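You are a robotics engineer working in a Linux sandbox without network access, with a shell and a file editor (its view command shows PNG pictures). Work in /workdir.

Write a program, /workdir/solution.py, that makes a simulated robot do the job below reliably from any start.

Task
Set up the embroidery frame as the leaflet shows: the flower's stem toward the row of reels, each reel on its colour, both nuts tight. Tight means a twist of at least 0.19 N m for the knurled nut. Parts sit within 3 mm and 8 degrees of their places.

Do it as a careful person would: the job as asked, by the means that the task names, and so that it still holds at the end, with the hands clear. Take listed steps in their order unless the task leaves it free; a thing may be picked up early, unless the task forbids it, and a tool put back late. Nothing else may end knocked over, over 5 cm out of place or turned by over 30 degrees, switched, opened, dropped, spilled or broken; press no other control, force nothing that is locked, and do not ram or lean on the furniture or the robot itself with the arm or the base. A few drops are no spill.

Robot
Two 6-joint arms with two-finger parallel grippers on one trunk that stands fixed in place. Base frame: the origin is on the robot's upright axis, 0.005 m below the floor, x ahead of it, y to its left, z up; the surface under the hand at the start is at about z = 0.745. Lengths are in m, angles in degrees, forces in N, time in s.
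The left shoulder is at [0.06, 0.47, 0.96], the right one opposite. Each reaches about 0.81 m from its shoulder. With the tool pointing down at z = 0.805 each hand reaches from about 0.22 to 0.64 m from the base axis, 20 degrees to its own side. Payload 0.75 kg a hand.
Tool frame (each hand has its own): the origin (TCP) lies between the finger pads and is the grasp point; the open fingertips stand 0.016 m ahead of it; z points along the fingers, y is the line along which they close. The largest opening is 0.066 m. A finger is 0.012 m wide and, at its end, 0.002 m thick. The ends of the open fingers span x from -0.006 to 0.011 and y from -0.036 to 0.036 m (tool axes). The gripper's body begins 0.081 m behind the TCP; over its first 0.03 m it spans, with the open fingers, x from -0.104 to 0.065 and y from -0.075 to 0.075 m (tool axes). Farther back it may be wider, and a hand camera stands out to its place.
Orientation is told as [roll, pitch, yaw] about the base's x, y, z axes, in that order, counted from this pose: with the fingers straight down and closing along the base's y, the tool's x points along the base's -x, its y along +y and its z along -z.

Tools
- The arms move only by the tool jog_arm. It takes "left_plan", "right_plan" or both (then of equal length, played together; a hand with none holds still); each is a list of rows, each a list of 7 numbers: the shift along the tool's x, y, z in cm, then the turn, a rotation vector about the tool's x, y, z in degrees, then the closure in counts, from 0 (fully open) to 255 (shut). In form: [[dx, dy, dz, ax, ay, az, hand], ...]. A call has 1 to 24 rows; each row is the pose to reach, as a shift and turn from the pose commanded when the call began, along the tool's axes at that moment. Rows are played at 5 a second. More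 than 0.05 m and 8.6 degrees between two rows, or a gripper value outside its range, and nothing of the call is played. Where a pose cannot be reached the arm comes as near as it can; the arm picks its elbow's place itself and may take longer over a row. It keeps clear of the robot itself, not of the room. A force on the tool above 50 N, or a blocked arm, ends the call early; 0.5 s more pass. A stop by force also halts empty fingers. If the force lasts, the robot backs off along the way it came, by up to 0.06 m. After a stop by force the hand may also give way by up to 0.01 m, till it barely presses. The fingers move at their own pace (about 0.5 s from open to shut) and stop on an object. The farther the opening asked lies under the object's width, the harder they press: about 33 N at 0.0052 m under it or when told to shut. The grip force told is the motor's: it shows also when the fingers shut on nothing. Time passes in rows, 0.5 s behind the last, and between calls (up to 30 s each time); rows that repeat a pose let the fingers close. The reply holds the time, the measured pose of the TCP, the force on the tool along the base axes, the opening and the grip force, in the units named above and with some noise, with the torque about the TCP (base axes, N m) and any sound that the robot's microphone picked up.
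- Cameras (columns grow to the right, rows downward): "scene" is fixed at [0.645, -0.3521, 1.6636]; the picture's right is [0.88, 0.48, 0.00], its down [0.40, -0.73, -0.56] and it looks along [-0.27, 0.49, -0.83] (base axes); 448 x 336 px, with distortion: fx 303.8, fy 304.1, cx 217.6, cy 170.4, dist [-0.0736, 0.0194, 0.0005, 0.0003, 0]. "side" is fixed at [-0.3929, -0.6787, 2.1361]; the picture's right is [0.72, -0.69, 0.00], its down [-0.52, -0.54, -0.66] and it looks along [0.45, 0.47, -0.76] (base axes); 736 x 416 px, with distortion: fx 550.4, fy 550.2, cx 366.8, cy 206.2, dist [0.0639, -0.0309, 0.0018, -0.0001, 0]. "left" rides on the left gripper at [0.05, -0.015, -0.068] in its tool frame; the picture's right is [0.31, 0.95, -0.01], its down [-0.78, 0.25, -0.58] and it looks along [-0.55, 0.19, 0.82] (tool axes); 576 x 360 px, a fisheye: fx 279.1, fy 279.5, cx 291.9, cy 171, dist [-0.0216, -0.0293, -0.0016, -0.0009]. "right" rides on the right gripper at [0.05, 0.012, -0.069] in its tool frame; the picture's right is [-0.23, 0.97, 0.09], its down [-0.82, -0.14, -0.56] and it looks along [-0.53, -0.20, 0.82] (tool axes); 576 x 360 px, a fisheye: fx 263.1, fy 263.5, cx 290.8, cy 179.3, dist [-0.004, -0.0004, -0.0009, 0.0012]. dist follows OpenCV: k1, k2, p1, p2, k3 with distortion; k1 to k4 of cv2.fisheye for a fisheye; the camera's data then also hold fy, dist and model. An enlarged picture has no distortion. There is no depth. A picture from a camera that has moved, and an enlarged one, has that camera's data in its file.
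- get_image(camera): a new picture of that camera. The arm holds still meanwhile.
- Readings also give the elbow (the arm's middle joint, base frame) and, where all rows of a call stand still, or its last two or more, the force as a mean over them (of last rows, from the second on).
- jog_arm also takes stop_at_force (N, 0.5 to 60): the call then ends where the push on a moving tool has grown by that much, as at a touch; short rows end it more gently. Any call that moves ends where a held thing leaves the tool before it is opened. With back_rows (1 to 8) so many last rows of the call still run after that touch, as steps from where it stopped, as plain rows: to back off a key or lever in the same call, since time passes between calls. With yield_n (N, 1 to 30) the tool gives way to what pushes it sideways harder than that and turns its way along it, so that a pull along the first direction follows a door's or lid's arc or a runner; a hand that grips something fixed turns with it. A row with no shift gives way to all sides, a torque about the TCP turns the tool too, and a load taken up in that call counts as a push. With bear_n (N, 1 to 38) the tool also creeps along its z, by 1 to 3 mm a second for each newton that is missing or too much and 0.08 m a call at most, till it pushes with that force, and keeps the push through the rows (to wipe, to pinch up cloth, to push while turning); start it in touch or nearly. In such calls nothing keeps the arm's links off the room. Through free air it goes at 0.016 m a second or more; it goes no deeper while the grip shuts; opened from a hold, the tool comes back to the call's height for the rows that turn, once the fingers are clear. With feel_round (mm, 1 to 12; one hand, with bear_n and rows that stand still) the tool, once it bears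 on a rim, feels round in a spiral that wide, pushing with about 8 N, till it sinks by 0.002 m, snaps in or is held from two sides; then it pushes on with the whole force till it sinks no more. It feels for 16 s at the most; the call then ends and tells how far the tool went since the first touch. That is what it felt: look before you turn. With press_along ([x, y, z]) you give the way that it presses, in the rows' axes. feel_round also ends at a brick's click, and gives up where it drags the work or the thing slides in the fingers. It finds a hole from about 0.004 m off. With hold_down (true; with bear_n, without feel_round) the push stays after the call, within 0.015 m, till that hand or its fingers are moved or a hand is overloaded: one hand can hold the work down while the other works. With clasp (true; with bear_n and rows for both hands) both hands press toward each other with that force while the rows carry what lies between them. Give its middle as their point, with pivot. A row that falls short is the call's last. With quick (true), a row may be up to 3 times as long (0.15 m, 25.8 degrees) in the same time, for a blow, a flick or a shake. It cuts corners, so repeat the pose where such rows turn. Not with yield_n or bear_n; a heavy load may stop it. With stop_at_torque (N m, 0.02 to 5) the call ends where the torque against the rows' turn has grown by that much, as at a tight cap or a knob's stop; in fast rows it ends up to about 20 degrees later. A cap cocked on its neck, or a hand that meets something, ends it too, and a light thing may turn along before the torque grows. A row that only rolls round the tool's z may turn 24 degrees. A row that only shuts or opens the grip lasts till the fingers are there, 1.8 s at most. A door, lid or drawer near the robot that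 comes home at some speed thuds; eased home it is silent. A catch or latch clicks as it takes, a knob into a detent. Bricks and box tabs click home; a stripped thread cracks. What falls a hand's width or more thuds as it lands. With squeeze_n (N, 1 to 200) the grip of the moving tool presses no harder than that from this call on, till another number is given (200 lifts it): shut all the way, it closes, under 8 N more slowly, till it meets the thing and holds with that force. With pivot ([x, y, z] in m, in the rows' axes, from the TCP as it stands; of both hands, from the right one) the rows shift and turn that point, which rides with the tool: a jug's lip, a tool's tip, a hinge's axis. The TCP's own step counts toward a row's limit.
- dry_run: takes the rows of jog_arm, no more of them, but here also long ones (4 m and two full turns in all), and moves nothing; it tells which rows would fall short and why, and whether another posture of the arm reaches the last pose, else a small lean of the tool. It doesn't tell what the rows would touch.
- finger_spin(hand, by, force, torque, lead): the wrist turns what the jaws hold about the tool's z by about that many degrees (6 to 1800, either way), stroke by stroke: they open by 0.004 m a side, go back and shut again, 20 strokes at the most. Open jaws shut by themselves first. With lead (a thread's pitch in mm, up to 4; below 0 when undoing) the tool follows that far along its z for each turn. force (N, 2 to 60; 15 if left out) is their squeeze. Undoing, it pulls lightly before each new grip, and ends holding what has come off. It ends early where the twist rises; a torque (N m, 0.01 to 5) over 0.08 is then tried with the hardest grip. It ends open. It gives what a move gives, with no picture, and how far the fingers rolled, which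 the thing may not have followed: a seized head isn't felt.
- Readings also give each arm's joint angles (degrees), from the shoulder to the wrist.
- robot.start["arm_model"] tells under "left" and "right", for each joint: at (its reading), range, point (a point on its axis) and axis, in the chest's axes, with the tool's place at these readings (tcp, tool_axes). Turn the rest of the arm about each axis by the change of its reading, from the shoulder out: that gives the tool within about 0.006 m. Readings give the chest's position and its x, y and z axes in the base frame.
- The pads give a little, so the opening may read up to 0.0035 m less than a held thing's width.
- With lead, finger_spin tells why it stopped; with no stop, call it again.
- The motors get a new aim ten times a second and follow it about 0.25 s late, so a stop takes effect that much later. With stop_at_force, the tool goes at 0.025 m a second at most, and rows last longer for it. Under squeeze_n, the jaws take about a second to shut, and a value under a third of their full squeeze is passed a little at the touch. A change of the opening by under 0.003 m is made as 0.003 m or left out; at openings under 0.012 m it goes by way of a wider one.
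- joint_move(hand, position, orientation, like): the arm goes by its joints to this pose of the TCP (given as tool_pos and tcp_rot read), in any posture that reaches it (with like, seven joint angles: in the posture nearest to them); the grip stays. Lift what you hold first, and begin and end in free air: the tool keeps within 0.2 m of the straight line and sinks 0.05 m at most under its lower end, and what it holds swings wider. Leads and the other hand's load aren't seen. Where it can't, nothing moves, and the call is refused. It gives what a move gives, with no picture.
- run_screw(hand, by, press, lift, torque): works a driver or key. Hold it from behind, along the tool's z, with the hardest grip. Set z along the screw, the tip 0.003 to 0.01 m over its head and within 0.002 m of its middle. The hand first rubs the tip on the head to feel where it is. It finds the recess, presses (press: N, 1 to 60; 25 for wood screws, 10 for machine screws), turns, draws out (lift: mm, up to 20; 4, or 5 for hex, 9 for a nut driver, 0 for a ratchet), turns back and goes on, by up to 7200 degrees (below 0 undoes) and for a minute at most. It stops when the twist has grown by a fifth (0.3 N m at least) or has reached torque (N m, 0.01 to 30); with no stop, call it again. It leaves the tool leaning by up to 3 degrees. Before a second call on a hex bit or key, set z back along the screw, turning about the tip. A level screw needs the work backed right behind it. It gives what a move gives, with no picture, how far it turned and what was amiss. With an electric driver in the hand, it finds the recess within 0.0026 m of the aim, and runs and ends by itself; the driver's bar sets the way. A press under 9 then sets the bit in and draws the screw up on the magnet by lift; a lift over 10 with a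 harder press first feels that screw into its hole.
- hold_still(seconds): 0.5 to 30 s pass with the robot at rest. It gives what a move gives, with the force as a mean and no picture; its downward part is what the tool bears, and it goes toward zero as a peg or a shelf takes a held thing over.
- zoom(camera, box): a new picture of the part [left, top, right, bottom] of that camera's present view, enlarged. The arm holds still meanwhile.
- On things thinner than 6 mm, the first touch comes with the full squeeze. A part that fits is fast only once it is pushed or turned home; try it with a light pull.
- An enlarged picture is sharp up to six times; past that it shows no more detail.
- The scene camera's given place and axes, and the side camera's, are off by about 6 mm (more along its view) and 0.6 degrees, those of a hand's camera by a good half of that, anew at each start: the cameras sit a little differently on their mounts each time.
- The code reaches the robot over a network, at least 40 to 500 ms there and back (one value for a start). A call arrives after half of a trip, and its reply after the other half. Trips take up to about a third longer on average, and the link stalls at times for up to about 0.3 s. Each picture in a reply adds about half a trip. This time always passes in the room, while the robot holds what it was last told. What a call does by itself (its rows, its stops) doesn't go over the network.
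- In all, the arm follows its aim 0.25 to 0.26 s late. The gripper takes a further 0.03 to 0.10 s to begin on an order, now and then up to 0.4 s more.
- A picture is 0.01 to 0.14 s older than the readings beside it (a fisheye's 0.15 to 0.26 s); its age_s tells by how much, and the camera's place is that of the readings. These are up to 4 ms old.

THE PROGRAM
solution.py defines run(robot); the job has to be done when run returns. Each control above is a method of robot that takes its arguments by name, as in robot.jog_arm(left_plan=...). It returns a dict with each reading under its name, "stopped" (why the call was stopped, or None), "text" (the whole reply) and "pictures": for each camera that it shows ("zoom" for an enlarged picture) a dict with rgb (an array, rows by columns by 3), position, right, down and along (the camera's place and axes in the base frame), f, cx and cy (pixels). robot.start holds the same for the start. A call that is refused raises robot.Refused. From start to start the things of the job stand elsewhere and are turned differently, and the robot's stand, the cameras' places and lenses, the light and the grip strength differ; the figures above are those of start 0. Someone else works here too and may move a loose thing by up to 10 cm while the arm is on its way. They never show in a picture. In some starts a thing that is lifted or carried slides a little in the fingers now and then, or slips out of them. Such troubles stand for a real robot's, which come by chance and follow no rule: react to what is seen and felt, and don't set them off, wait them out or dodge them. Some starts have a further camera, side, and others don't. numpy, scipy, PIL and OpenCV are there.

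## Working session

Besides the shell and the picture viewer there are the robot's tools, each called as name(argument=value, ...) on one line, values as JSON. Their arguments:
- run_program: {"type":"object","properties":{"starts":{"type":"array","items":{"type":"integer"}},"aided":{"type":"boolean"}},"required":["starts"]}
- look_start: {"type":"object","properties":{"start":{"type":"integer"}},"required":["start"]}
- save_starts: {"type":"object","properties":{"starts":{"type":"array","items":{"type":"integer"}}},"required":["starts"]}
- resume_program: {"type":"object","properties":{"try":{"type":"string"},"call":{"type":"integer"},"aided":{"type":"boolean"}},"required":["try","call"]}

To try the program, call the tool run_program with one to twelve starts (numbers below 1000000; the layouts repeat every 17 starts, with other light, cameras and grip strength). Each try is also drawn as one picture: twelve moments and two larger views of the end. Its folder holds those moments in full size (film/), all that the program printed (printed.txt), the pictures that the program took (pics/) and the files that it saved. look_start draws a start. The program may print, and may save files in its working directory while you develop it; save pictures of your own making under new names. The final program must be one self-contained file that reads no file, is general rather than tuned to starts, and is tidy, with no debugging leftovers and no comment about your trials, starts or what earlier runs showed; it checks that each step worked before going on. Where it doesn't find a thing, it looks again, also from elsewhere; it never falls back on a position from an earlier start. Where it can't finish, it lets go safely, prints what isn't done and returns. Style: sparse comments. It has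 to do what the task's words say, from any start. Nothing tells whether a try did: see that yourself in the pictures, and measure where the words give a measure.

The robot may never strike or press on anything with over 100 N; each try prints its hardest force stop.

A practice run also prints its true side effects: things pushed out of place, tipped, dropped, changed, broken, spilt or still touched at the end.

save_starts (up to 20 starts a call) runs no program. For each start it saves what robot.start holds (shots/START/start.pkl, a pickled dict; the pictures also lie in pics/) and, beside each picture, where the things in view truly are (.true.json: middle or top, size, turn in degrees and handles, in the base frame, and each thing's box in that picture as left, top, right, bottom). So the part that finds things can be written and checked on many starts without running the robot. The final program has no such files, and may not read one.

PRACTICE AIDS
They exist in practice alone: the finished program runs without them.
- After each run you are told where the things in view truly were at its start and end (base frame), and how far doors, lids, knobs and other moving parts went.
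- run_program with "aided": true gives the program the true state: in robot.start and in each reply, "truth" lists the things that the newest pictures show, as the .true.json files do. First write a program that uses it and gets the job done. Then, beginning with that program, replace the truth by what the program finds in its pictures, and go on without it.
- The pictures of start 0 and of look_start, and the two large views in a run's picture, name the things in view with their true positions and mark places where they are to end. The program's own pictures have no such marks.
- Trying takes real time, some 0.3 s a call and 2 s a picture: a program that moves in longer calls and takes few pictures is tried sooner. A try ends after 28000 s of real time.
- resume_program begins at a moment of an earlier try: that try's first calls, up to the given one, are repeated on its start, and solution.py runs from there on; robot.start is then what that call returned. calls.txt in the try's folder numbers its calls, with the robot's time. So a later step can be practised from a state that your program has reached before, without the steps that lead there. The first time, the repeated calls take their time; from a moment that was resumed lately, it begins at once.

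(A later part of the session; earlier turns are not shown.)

run_program(starts=[312,313,314,315,316,317,318,319,320,321,322,323])

```text
start 312: the program ran to its end; ended at 1335 s after 655 calls; force stops 0; side effects: none; picture: runs/049_start312/film.png
truly, at the start (base frame, m): hoop frame base middle [0.42, 0.202, 0.788], turned -75.0 degrees; frame post middle [0.304, -0.047, 0.757], turned -108.0 degrees; frame post middle [0.595, -0.139, 0.757], turned -97.0 degrees; hoop cradle middle [0.306, 0.451, 0.743], turned -89.0 degrees; hooped flower embroidery middle [0.599, 0.521, 0.741], turned -41.0 degrees; clamp ring middle [0.523, -0.012, 0.738], turned 54.0 degrees; yellow floss reel middle [0.349, -0.081, 0.752], turned -66.0 degrees; pink floss reel middle [0.487, -0.147, 0.752], turned 4.0 degrees; green floss reel middle [0.419, -0.071, 0.752], turned 140.0 degrees; pincushion middle [0.406, -0.161, 0.751], turned -94.0 degrees; knurled nut middle [0.288, 0.047, 0.741], turned -172.0 degrees; knurled nut middle [0.338, -0.163, 0.741], turned -30.0 degrees; pencil cup middle [0.328, 0.708, 0.781], turned -125.0 degrees
truly, at the end (base frame, m): hoop frame base middle [0.418, 0.199, 0.788], turned -77.0 degrees; frame post middle [0.468, 0.122, 0.78], turned -35.0 degrees; frame post middle [0.429, 0.29, 0.78], turned -25.0 degrees; hoop cradle middle [0.448, 0.206, 0.814], turned -77.0 degrees; hooped flower embroidery middle [0.448, 0.206, 0.816], turned -78.0 degrees; clamp ring middle [0.448, 0.206, 0.829], turned 103.0 degrees; yellow floss reel middle [0.325, 0.275, 0.775], turned -109.0 degrees; pink floss reel middle [0.335, 0.234, 0.775], turned 3.0 degrees; green floss reel middle [0.346, 0.191, 0.775], turned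 -116.0 degrees; pincushion middle [0.368, 0.114, 0.774], turned -21.0 degrees; knurled nut middle [0.428, 0.29, 0.84], turned -72.0 degrees; knurled nut middle [0.468, 0.122, 0.84], turned 113.0 degrees; blank card middle [0.428, -0.539, 0.746], turned -119.0 degrees; pencil cup middle [0.328, 0.708, 0.781], turned -125.0 degrees
The frame is set up.

start 313: the program ran to its end; ended at 1314 s after 660 calls; force stops 0; side effects: none; picture: runs/049_start313/film.png
truly, at the start (base frame, m): hoop frame base middle [0.471, 0.04, 0.791], turned -102.0 degrees; frame post middle [0.43, -0.326, 0.759], turned 98.0 degrees; frame post middle [0.372, -0.151, 0.759], turned -13.0 degrees; hoop cradle middle [0.391, 0.332, 0.744], turned -96.0 degrees; hooped flower embroidery middle [0.504, -0.199, 0.742], turned -67.0 degrees; clamp ring middle [0.658, 0.327, 0.739], turned -174.0 degrees; green floss reel middle [0.272, -0.307, 0.753], turned 37.0 degrees; pink floss reel middle [0.337, -0.119, 0.753], turned -121.0 degrees; yellow floss reel middle [0.328, -0.185, 0.753], turned -130.0 degrees; pincushion middle [0.295, -0.231, 0.752], turned 2.0 degrees; knurled nut middle [0.283, -0.09, 0.741], turned 99.0 degrees; knurled nut middle [0.349, -0.278, 0.741], turned -170.0 degrees; embroidery frame leaflet middle [0.718, -0.057, 0.867], turned -96.0 degrees
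truly, at the end (base frame, m): hoop frame base middle [0.471, 0.037, 0.791], turned -102.0 degrees; frame post middle [0.485, -0.056, 0.782], turned 147.0 degrees; frame post middle [0.52, 0.117, 0.782], turned -25.0 degrees; hoop cradle middle [0.503, 0.03, 0.817], turned 78.0 degrees; hooped flower embroidery middle [0.504, 0.031, 0.819], turned -102.0 degrees; clamp ring middle [0.503, 0.03, 0.832], turned 78.0 degrees; green floss reel middle [0.419, 0.148, 0.776], turned 104.0 degrees; pink floss reel middle [0.41, 0.105, 0.776], turned -148.0 degrees; yellow floss reel middle [0.401, 0.062, 0.776], turned -52.0 degrees; pincushion middle [0.387, -0.021, 0.776], turned 35.0 degrees; knurled nut middle [0.521, 0.117, 0.844], turned 149.0 degrees; knurled nut middle [0.485, -0.056, 0.844], turned -78.0 degrees; black thread cone middle [0.423, 0.607, 0.794], turned -134.0 degrees; blank card middle [0.273, -0.67, 0.747], turned -85.0 degrees
The frame is set up.

start 314: the program ran to its end; ended at 1340 s after 719 calls; force stops 0; side effects: none; picture: runs/049_start314/film.png
truly, at the start (base frame, m): hoop frame base middle [0.463, 0.057, 0.808], turned -99.0 degrees; frame post middle [0.415, -0.317, 0.774], turned -176.0 degrees; frame post middle [0.388, -0.241, 0.774], turned 95.0 degrees; hoop cradle middle [0.4, 0.357, 0.758], turned -98.0 degrees; hooped flower embroidery middle [0.528, -0.195, 0.756], turned -105.0 degrees; clamp ring middle [0.592, 0.307, 0.753], turned -107.0 degrees; yellow floss reel middle [0.563, -0.357, 0.767], turned 157.0 degrees; green floss reel middle [0.288, -0.342, 0.767], turned 160.0 degrees; pink floss reel middle [0.406, -0.186, 0.767], turned 174.0 degrees; pincushion middle [0.393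, -0.369, 0.767], turned 24.0 degrees; knurled nut middle [0.333, -0.174, 0.755], turned -129.0 degrees; knurled nut middle [0.351, -0.329, 0.755], turned 59.0 degrees
truly, at the end (base frame, m): hoop frame base middle [0.461, 0.057, 0.808], turned -99.0 degrees; frame post middle [0.51, 0.145, 0.799], turned -110.0 degrees; frame post middle [0.481, -0.042, 0.799], turned 72.0 degrees; hoop cradle middle [0.495, 0.051, 0.836], turned 81.0 degrees; hooped flower embroidery middle [0.496, 0.052, 0.838], turned -99.0 degrees; clamp ring middle [0.495, 0.051, 0.852], turned -99.0 degrees; yellow floss reel middle [0.399, 0.173, 0.793], turned -105.0 degrees; green floss reel middle [0.391, 0.127, 0.793], turned 105.0 degrees; pink floss reel middle [0.384, 0.08, 0.793], turned 136.0 degrees; pincushion middle [0.374, -0.011, 0.792], turned 15.0 degrees; knurled nut middle [0.481, -0.042, 0.865], turned -144.0 degrees; knurled nut middle [0.51, 0.145, 0.865], turned 165.0 degrees; blank card middle [0.382, -0.673, 0.76], turned -89.0 degrees
The frame is set up.

start 315: the program ran to its end; ended at 1361 s after 684 calls; force stops 0; side effects: none; picture: runs/049_start315/film.png
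truly, at the start (base frame, m): hoop frame base middle [0.379, 0.101, 0.794], turned -84.0 degrees; frame post middle [0.318, -0.097, 0.765], turned 16.0 degrees; frame post middle [0.357, -0.204, 0.765], turned -48.0 degrees; hoop cradle middle [0.265, 0.37, 0.751], turned -108.0 degrees; hooped flower embroidery middle [0.464, -0.101, 0.749], turned 17.0 degrees; clamp ring middle [0.503, 0.391, 0.746], turned 35.0 degrees; yellow floss reel middle [0.365, -0.143, 0.759], turned 95.0 degrees; green floss reel middle [0.501, 0.201, 0.759], turned -135.0 degrees; pink floss reel middle [0.547, -0.242, 0.759], turned -99.0 degrees; pincushion middle [0.385, -0.322, 0.758], turned 2.0 degrees; knurled nut middle [0.37, -0.267, 0.748], turned -90.0 degrees; knurled nut middle [0.524, -0.173, 0.748], turned 14.0 degrees; embroidery frame leaflet middle [0.676, 0.082, 0.874], turned -78.0 degrees
truly, at the end (base frame, m): hoop frame base middle [0.391, 0.109, 0.794], turned -93.0 degrees; frame post middle [0.425, 0.19, 0.787], turned 14.0 degrees; frame post middle [0.416, 0.024, 0.787], turned -82.0 degrees; hoop cradle middle [0.421, 0.107, 0.819], turned -93.0 degrees; hooped flower embroidery middle [0.42, 0.107, 0.821], turned -94.0 degrees; clamp ring middle [0.421, 0.107, 0.833], turned -93.0 degrees; yellow floss reel middle [0.326, 0.206, 0.781], turned 31.0 degrees; green floss reel middle [0.323, 0.164, 0.781], turned -138.0 degrees; pink floss reel middle [0.321, 0.123, 0.781], turned -57.0 degrees; pincushion middle [0.32, 0.044, 0.781], turned 104.0 degrees; knurled nut middle [0.425, 0.191, 0.845], turned -92.0 degrees; knurled nut middle [0.416, 0.024, 0.845], turned -104.0 degrees; blank card middle [0.46, -0.585, 0.754], turned -47.0 degrees;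 pencil cup middle [0.628, -0.358, 0.789], turned -166.0 degrees
The frame is set up.

start 316: the program ran to its end; ended at 1308 s after 658 calls; force stops 0; side effects: none; picture: runs/049_start316/film.png
truly, at the start (base frame, m): hoop frame base middle [0.394, -0.106, 0.802], turned -90.0 degrees; frame post middle [0.39, -0.446, 0.771], turned -83.0 degrees; frame post middle [0.265, -0.34, 0.771], turned -64.0 degrees; hoop cradle middle [0.306, 0.207, 0.756], turned -78.0 degrees; hooped flower embroidery middle [0.52, -0.36, 0.754], turned -46.0 degrees; clamp ring middle [0.543, 0.224, 0.751], turned 48.0 degrees; yellow floss reel middle [0.545, -0.117, 0.765], turned 1.0 degrees; green floss reel middle [0.35, -0.276, 0.765], turned 51.0 degrees; pink floss reel middle [0.384, -0.337, 0.765], turned 27.0 degrees; pincushion middle [0.402, -0.278, 0.764], turned 87.0 degrees; knurled nut middle [0.387, -0.514, 0.754], turned -93.0 degrees; knurled nut middle [0.455, -0.492, 0.754], turned 178.0 degrees; embroidery frame leaflet middle [0.695, -0.174, 0.879], turned -86.0 degrees; pencil cup middle [0.68, 0.132, 0.794], turned -178.0 degrees
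truly, at the end (base frame, m): hoop frame base middle [0.393, -0.103, 0.802], turned -90.0 degrees; frame post middle [0.424, -0.191, 0.794], turned -52.0 degrees; frame post middle [0.425, -0.016, 0.794], turned 92.0 degrees; hoop cradle middle [0.424, -0.104, 0.828], turned 89.0 degrees; hooped flower embroidery middle [0.425, -0.103, 0.83], turned -91.0 degrees; clamp ring middle [0.424, -0.104, 0.843], turned 89.0 degrees; yellow floss reel middle [0.32, -0.005, 0.788], turned -13.0 degrees; green floss reel middle [0.32, -0.05, 0.788], turned 110.0 degrees; pink floss reel middle [0.32, -0.093, 0.788], turned 57.0 degrees; pincushion middle [0.323, -0.175, 0.787], turned 87.0 degrees; knurled nut middle [0.425, -0.016, 0.855], turned -127.0 degrees; knurled nut middle [0.424, -0.191, 0.855], turned 54.0 degrees; bead box middle [0.264, 0.634, 0.766], turned -78.0 degrees; chalk box middle [0.373, 0.642, 0.755], turned -170.0 degrees; mailer leaflet middle [0.644, 0.598, 0.879], turned -85.0 degrees; pink mailer right inner wall middle [0.321, 0.745, 0.748], turned to 0.0 degrees (shut 90.0, open 0.0)
truly, parts that move: pink mailer right inner wall turns from 90 (shut) to 0 (open) degrees: 0 at the start, 0 to 0 on the way, 0 at the end
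The frame is set up.

start 317: the program ran to its end; ended at 1200 s after 607 calls; force stops 0; side effects: none; picture: runs/049_start317/film.png
truly, at the start (base frame, m): hoop frame base middle [0.453, -0.122, 0.789], turned -78.0 degrees; frame post middle [0.39, -0.53, 0.757], turned -85.0 degrees; frame post middle [0.52, -0.526, 0.757], turned -98.0 degrees; hoop cradle middle [0.362, 0.163, 0.743], turned -83.0 degrees; hooped flower embroidery middle [0.6, -0.316, 0.74], turned -85.0 degrees; clamp ring middle [0.559, 0.218, 0.737], turned 109.0 degrees; pink floss reel middle [0.414, -0.312, 0.751], turned -68.0 degrees; green floss reel middle [0.479, -0.336, 0.751], turned -157.0 degrees; yellow floss reel middle [0.43, -0.418, 0.751], turned -93.0 degrees; pincushion middle [0.634, -0.222, 0.751], turned 20.0 degrees; knurled nut middle [0.646, -0.488, 0.74], turned 38.0 degrees; knurled nut middle [0.567, -0.489, 0.74], turned 162.0 degrees
truly, at the end (base frame, m): hoop frame base middle [0.45, -0.123, 0.789], turned -79.0 degrees; frame post middle [0.497, -0.204, 0.781], turned -58.0 degrees; frame post middle [0.465, -0.03, 0.781], turned -11.0 degrees; hoop cradle middle [0.482, -0.117, 0.815], turned -79.0 degrees; hooped flower embroidery middle [0.481, -0.118, 0.817], turned -80.0 degrees; clamp ring middle [0.481, -0.117, 0.83], turned 101.0 degrees; pink floss reel middle [0.358, -0.039, 0.775], turned -43.0 degrees; green floss reel middle [0.367, -0.083, 0.775], turned -90.0 degrees; yellow floss reel middle [0.376, -0.126, 0.775], turned -53.0 degrees; pincushion middle [0.395, -0.208, 0.774], turned 76.0 degrees; knurled nut middle [0.498, -0.204, 0.843], turned 48.0 degrees; knurled nut middle [0.465, -0.03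, 0.843], turned -134.0 degrees; chalk box middle [0.362, 0.61, 0.754], turned -164.0 degrees; bead box middle [0.253, 0.591, 0.741], turned -72.0 degrees; mailer leaflet middle [0.63, 0.586, 0.865], turned -80.0 degrees; pink mailer right inner wall middle [0.299, 0.707, 0.734], turned to 0.0 degrees (shut 90.0, open 0.0)
truly, parts that move: pink mailer right inner wall turns from 90 (shut) to 0 (open) degrees: 0 at the start, 0 to 0 on the way, 0 at the end
The frame is set up.

start 318: the program ran to its end; ended at 1561 s after 828 calls; force stops 0; side effects: none; picture: runs/049_start318/film.png
truly, at the start (base frame, m): hoop frame base middle [0.473, 0.049, 0.803], turned 174.0 degrees; frame post middle [0.343, -0.183, 0.769], turned -107.0 degrees; frame post middle [0.31, -0.242, 0.769], turned -120.0 degrees; hoop cradle middle [0.434, 0.348, 0.754], turned -83.0 degrees; hooped flower embroidery middle [0.713, 0.37, 0.752], turned -7.0 degrees; clamp ring middle [0.533, -0.218, 0.748], turned 84.0 degrees; green floss reel middle [0.457, -0.379, 0.763], turned 5.0 degrees; pink floss reel middle [0.422, -0.236, 0.763], turned 153.0 degrees; yellow floss reel middle [0.583, -0.377, 0.763], turned 61.0 degrees; pincushion middle [0.371, -0.358, 0.762], turned -11.0 degrees; knurled nut middle [0.362, -0.287, 0.751], turned -85.0 degrees; knurled nut middle [0.431, -0.139, 0.751], turned 44.0 degrees
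truly, at the end (base frame, m): hoop frame base middle [0.479, 0.063, 0.803], turned 178.0 degrees; frame post middle [0.571, 0.026, 0.794], turned 175.0 degrees; frame post middle [0.385, 0.033, 0.794], turned -167.0 degrees; hoop cradle middle [0.477, 0.029, 0.83], turned -2.0 degrees; hooped flower embroidery middle [0.478, 0.029, 0.832], turned 178.0 degrees; clamp ring middle [0.478, 0.03, 0.846], turned -2.0 degrees; green floss reel middle [0.585, 0.137, 0.788], turned 64.0 degrees; pink floss reel middle [0.538, 0.139, 0.788], turned 151.0 degrees; yellow floss reel middle [0.492, 0.14, 0.788], turned 45.0 degrees; pincushion middle [0.404, 0.138, 0.787], turned 122.0 degrees; knurled nut middle [0.571, 0.026, 0.859], turned -102.0 degrees; knurled nut middle [0.384, 0.032, 0.859], turned -25.0 degrees; grey thread cone middle [0.545, 0.572, 0.801], turned 110.0 degrees; blank card middle [0.334, -0.713, 0.756], turned -90.0 degrees
The frame is set up.

start 319: the program ran to its end; ended at 1210 s after 680 calls; force stops 0; side effects: none; picture: runs/049_start319/film.png
truly, at the start (base frame, m): hoop frame base middle [0.447, 0.178, 0.802], turned -97.0 degrees; frame post middle [0.284, -0.088, 0.77], turned -93.0 degrees; frame post middle [0.278, 0.121, 0.77], turned -174.0 degrees; hoop cradle middle [0.384, 0.432, 0.755], turned -66.0 degrees; hooped flower embroidery middle [0.49, -0.115, 0.753], turned -48.0 degrees; clamp ring middle [0.63, 0.424, 0.75], turned 165.0 degrees; yellow floss reel middle [0.26, -0.183, 0.764], turned -55.0 degrees; pink floss reel middle [0.51, -0.265, 0.764], turned 118.0 degrees; green floss reel middle [0.318, -0.039, 0.764], turned 47.0 degrees; pincushion middle [0.369, -0.126, 0.763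], turned -174.0 degrees; knurled nut middle [0.286, 0.046, 0.753], turned 99.0 degrees; knurled nut middle [0.312, -0.182, 0.753], turned -85.0 degrees; embroidery frame leaflet middle [0.714, 0.028, 0.878], turned -95.0 degrees
truly, at the end (base frame, m): hoop frame base middle [0.449, 0.18, 0.802], turned -99.0 degrees; frame post middle [0.465, 0.087, 0.794], turned -73.0 degrees; frame post middle [0.495, 0.262, 0.794], turned -138.0 degrees; hoop cradle middle [0.48, 0.175, 0.828], turned -100.0 degrees; hooped flower embroidery middle [0.48, 0.174, 0.83], turned -97.0 degrees; clamp ring middle [0.48, 0.174, 0.843], turned 80.0 degrees; yellow floss reel middle [0.391, 0.29, 0.788], turned 33.0 degrees; pink floss reel middle [0.384, 0.246, 0.788], turned 139.0 degrees; green floss reel middle [0.376, 0.202, 0.788], turned 53.0 degrees; pincushion middle [0.367, 0.119, 0.787], turned 162.0 degrees; knurled nut middle [0.495, 0.263, 0.856], turned 97.0 degrees; knurled nut middle [0.466, 0.087, 0.856], turned 150.0 degrees; blank card middle [0.36, -0.606, 0.758], turned -60.0 degrees; pattern card middle [0.59, -0.601, 0.758], turned -58.0 degrees
The frame is set up.

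start 320: the program ran to its end; ended at 1448 s after 685 calls; force stops 0; side effects: none; picture: runs/049_start320/film.png
truly, at the start (base frame, m): hoop frame base middle [0.405, 0.166, 0.805], turned -89.0 degrees; frame post middle [0.339, -0.16, 0.772], turned -85.0 degrees; frame post middle [0.248, -0.085, 0.772], turned -98.0 degrees; hoop cradle middle [0.262, 0.444, 0.756], turned -94.0 degrees; hooped flower embroidery middle [0.478, -0.103, 0.754], turned -63.0 degrees; clamp ring middle [0.58, 0.434, 0.751], turned 39.0 degrees; yellow floss reel middle [0.224, -0.008, 0.765], turned 143.0 degrees; green floss reel middle [0.43, -0.231, 0.765], turned -125.0 degrees; pink floss reel middle [0.24, 0.081, 0.765], turned -117.0 degrees; pincushion middle [0.351, -0.051, 0.765], turned -86.0 degrees; knurled nut middle [0.225, -0.24, 0.754], turned -134.0 degrees; knurled nut middle [0.335, -0.27, 0.754], turned -113.0 degrees; grey thread cone middle [0.387, 0.673, 0.804], turned -76.0 degrees; embroidery frame leaflet middle [0.653, 0.059, 0.878], turned -89.0 degrees
truly, at the end (base frame, m): hoop frame base middle [0.407, 0.163, 0.805], turned -90.0 degrees; frame post middle [0.441, 0.07, 0.797], turned -10.0 degrees; frame post middle [0.441, 0.257, 0.797], turned -40.0 degrees; hoop cradle middle [0.441, 0.163, 0.833], turned -90.0 degrees; hooped flower embroidery middle [0.442, 0.164, 0.835], turned -89.0 degrees; clamp ring middle [0.441, 0.163, 0.849], turned -90.0 degrees; yellow floss reel middle [0.327, 0.267, 0.791], turned -97.0 degrees; green floss reel middle [0.328, 0.221, 0.791], turned -47.0 degrees; pink floss reel middle [0.328, 0.173, 0.791], turned 19.0 degrees; pincushion middle [0.333, 0.085, 0.79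], turned -55.0 degrees; knurled nut middle [0.441, 0.07, 0.862], turned 155.0 degrees; knurled nut middle [0.44, 0.257, 0.862], turned -3.0 degrees; grey thread cone middle [0.387, 0.673, 0.804], turned -76.0 degrees; blank card middle [0.308, -0.603, 0.759], turned -102.0 degrees
The frame is set up.

start 321: the program ran to its end; ended at 1186 s after 637 calls; force stops 0; side effects: none; picture: runs/049_start321/film.png
truly, at the start (base frame, m): hoop frame base middle [0.415, 0.02, 0.79], turned 104.0 degrees; frame post middle [0.379, -0.378, 0.757], turned 65.0 degrees; frame post middle [0.322, -0.167, 0.757], turned -49.0 degrees; hoop cradle middle [0.266, 0.283, 0.742], turned -77.0 degrees; hooped flower embroidery middle [0.562, -0.222, 0.74], turned -37.0 degrees; clamp ring middle [0.514, 0.276, 0.736], turned 17.0 degrees; yellow floss reel middle [0.449, -0.377, 0.751], turned 85.0 degrees; pink floss reel middle [0.363, -0.246, 0.751], turned -118.0 degrees; green floss reel middle [0.421, -0.322, 0.751], turned -36.0 degrees; pincushion middle [0.542, 0.162, 0.75], turned 21.0 degrees; knurled nut middle [0.383, -0.16, 0.739], turned -107.0 degrees; knurled nut middle [0.528, -0.344, 0.739], turned -34.0 degrees; embroidery frame leaflet middle [0.717, -0.017, 0.864], turned -78.0 degrees
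truly, at the end (base frame, m): hoop frame base middle [0.413, 0.022, 0.79], turned 103.0 degrees; frame post middle [0.36, 0.106, 0.782], turned -180.0 degrees; frame post middle [0.401, -0.075, 0.782], turned -80.0 degrees; hoop cradle middle [0.38, 0.015, 0.818], turned -78.0 degrees; hooped flower embroidery middle [0.381, 0.015, 0.82], turned 103.0 degrees; clamp ring middle [0.381, 0.015, 0.833], turned -78.0 degrees; yellow floss reel middle [0.511, -0.061, 0.776], turned 177.0 degrees; pink floss reel middle [0.502, -0.016, 0.776], turned -135.0 degrees; green floss reel middle [0.491, 0.029, 0.776], turned 72.0 degrees; pincushion middle [0.469, 0.114, 0.775], turned 4.0 degrees; knurled nut middle [0.401, -0.075, 0.846], turned 127.0 degrees; knurled nut middle [0.36, 0.106, 0.846], turned -4.0 degrees; chalk box middle [0.293, 0.751, 0.76], turned -70.0 degrees; mailer leaflet middle [0.563, 0.735, 0.864], turned -78.0 degrees
The frame is set up.

start 322: the program ran to its end; ended at 1457 s after 637 calls; force stops 0; side effects: none; picture: runs/049_start322/film.png
truly, at the start (base frame, m): hoop frame base middle [0.398, 0.057, 0.799], turned -85.0 degrees; frame post middle [0.32, -0.203, 0.764], turned -74.0 degrees; frame post middle [0.259, -0.319, 0.764], turned -86.0 degrees; hoop cradle middle [0.279, 0.317, 0.748], turned -96.0 degrees; hooped flower embroidery middle [0.49, -0.2, 0.746], turned -53.0 degrees; clamp ring middle [0.502, 0.352, 0.743], turned 42.0 degrees; yellow floss reel middle [0.359, -0.177, 0.758], turned -51.0 degrees; pink floss reel middle [0.346, -0.242, 0.758], turned -92.0 degrees; green floss reel middle [0.232, -0.123, 0.758], turned 39.0 degrees; pincushion middle [0.396, -0.356, 0.757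], turned -76.0 degrees; knurled nut middle [0.461, -0.393, 0.745], turned 170.0 degrees; knurled nut middle [0.464, -0.316, 0.745], turned 128.0 degrees; embroidery frame leaflet middle [0.663, -0.062, 0.87], turned -87.0 degrees
truly, at the end (base frame, m): hoop frame base middle [0.396, 0.055, 0.799], turned -86.0 degrees; frame post middle [0.438, -0.038, 0.79], turned -115.0 degrees; frame post middle [0.423, 0.153, 0.79], turned 37.0 degrees; hoop cradle middle [0.43, 0.057, 0.827], turned 94.0 degrees; hooped flower embroidery middle [0.43, 0.058, 0.829], turned -86.0 degrees; clamp ring middle [0.431, 0.057, 0.843], turned -86.0 degrees; yellow floss reel middle [0.307, 0.156, 0.783], turned 102.0 degrees; pink floss reel middle [0.31, 0.108, 0.783], turned -133.0 degrees; green floss reel middle [0.314, 0.059, 0.783], turned -76.0 degrees; pincushion middle [0.326, -0.03, 0.782], turned -56.0 degrees; knurled nut middle [0.438, -0.039, 0.857], turned -176.0 degrees; knurled nut middle [0.423, 0.154, 0.857], turned -38.0 degrees; grey thread cone middle [0.466, 0.639, 0.799], turned 152.0 degrees; blank card middle [0.344, -0.705, 0.75], turned -70.0 degrees
The frame is set up.

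start 323: the program ran to its end; ended at 1307 s after 685 calls; force stops 0; side effects: none; picture: runs/049_start323/film.png
truly, at the start (base frame, m): hoop frame base middle [0.461, 0.187, 0.799], turned -85.0 degrees; frame post middle [0.381, -0.148, 0.768], turned -134.0 degrees; frame post middle [0.34, -0.019, 0.768], turned -80.0 degrees; hoop cradle middle [0.336, 0.491, 0.754], turned -85.0 degrees; hooped flower embroidery middle [0.515, -0.099, 0.752], turned -62.0 degrees; clamp ring middle [0.679, 0.453, 0.75], turned -81.0 degrees; yellow floss reel middle [0.332, 0.045, 0.763], turned 160.0 degrees; green floss reel middle [0.284, -0.124, 0.763], turned -112.0 degrees; pink floss reel middle [0.404, -0.199, 0.763], turned -35.0 degrees; pincushion middle [0.497, -0.205, 0.762], turned -62.0 degrees; knurled nut middle [0.302, -0.197, 0.752], turned 152.0 degrees; knurled nut middle [0.438, -0.239, 0.752], turned -72.0 degrees; embroidery frame leaflet middle [0.715, 0.094, 0.877], turned -93.0 degrees
truly, at the end (base frame, m): hoop frame base middle [0.459, 0.187, 0.799], turned -84.0 degrees; frame post middle [0.497, 0.106, 0.791], turned -53.0 degrees; frame post middle [0.481, 0.275, 0.791], turned -43.0 degrees; hoop cradle middle [0.489, 0.19, 0.824], turned -84.0 degrees; hooped flower embroidery middle [0.49, 0.19, 0.826], turned -84.0 degrees; clamp ring middle [0.489, 0.191, 0.838], turned -84.0 degrees; yellow floss reel middle [0.379, 0.274, 0.785], turned 166.0 degrees; green floss reel middle [0.383, 0.231, 0.785], turned -120.0 degrees; pink floss reel middle [0.387, 0.19, 0.785], turned -13.0 degrees; pincushion middle [0.399, 0.111, 0.785], turned -146.0 degrees; knurled nut middle [0.48, 0.275, 0.85],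 turned 78.0 degrees; knurled nut middle [0.498, 0.106, 0.85], turned 86.0 degrees; blank card middle [0.342, -0.542, 0.758], turned -85.0 degrees; grey thread cone middle [0.627, -0.367, 0.803], turned -111.0 degrees; pattern card middle [0.599, -0.576, 0.758], turned -95.0 degrees
The frame is set up.
```

```bash
cd /workdir && cmp solution.py /tmp/solution_049.py && echo same && ls runs | tail -15 && ls runs/049_start315 && wc -l solution.py
```

```text
same
046_start267
047_start265
048_start264
049_start312
049_start313
049_start314
049_start315
049_start316
049_start317
049_start318
049_start319
049_start320
049_start321
049_start322
049_start323
calls.txt
film
film.png
pics
printed.txt
solution.py
2126 solution.py
```

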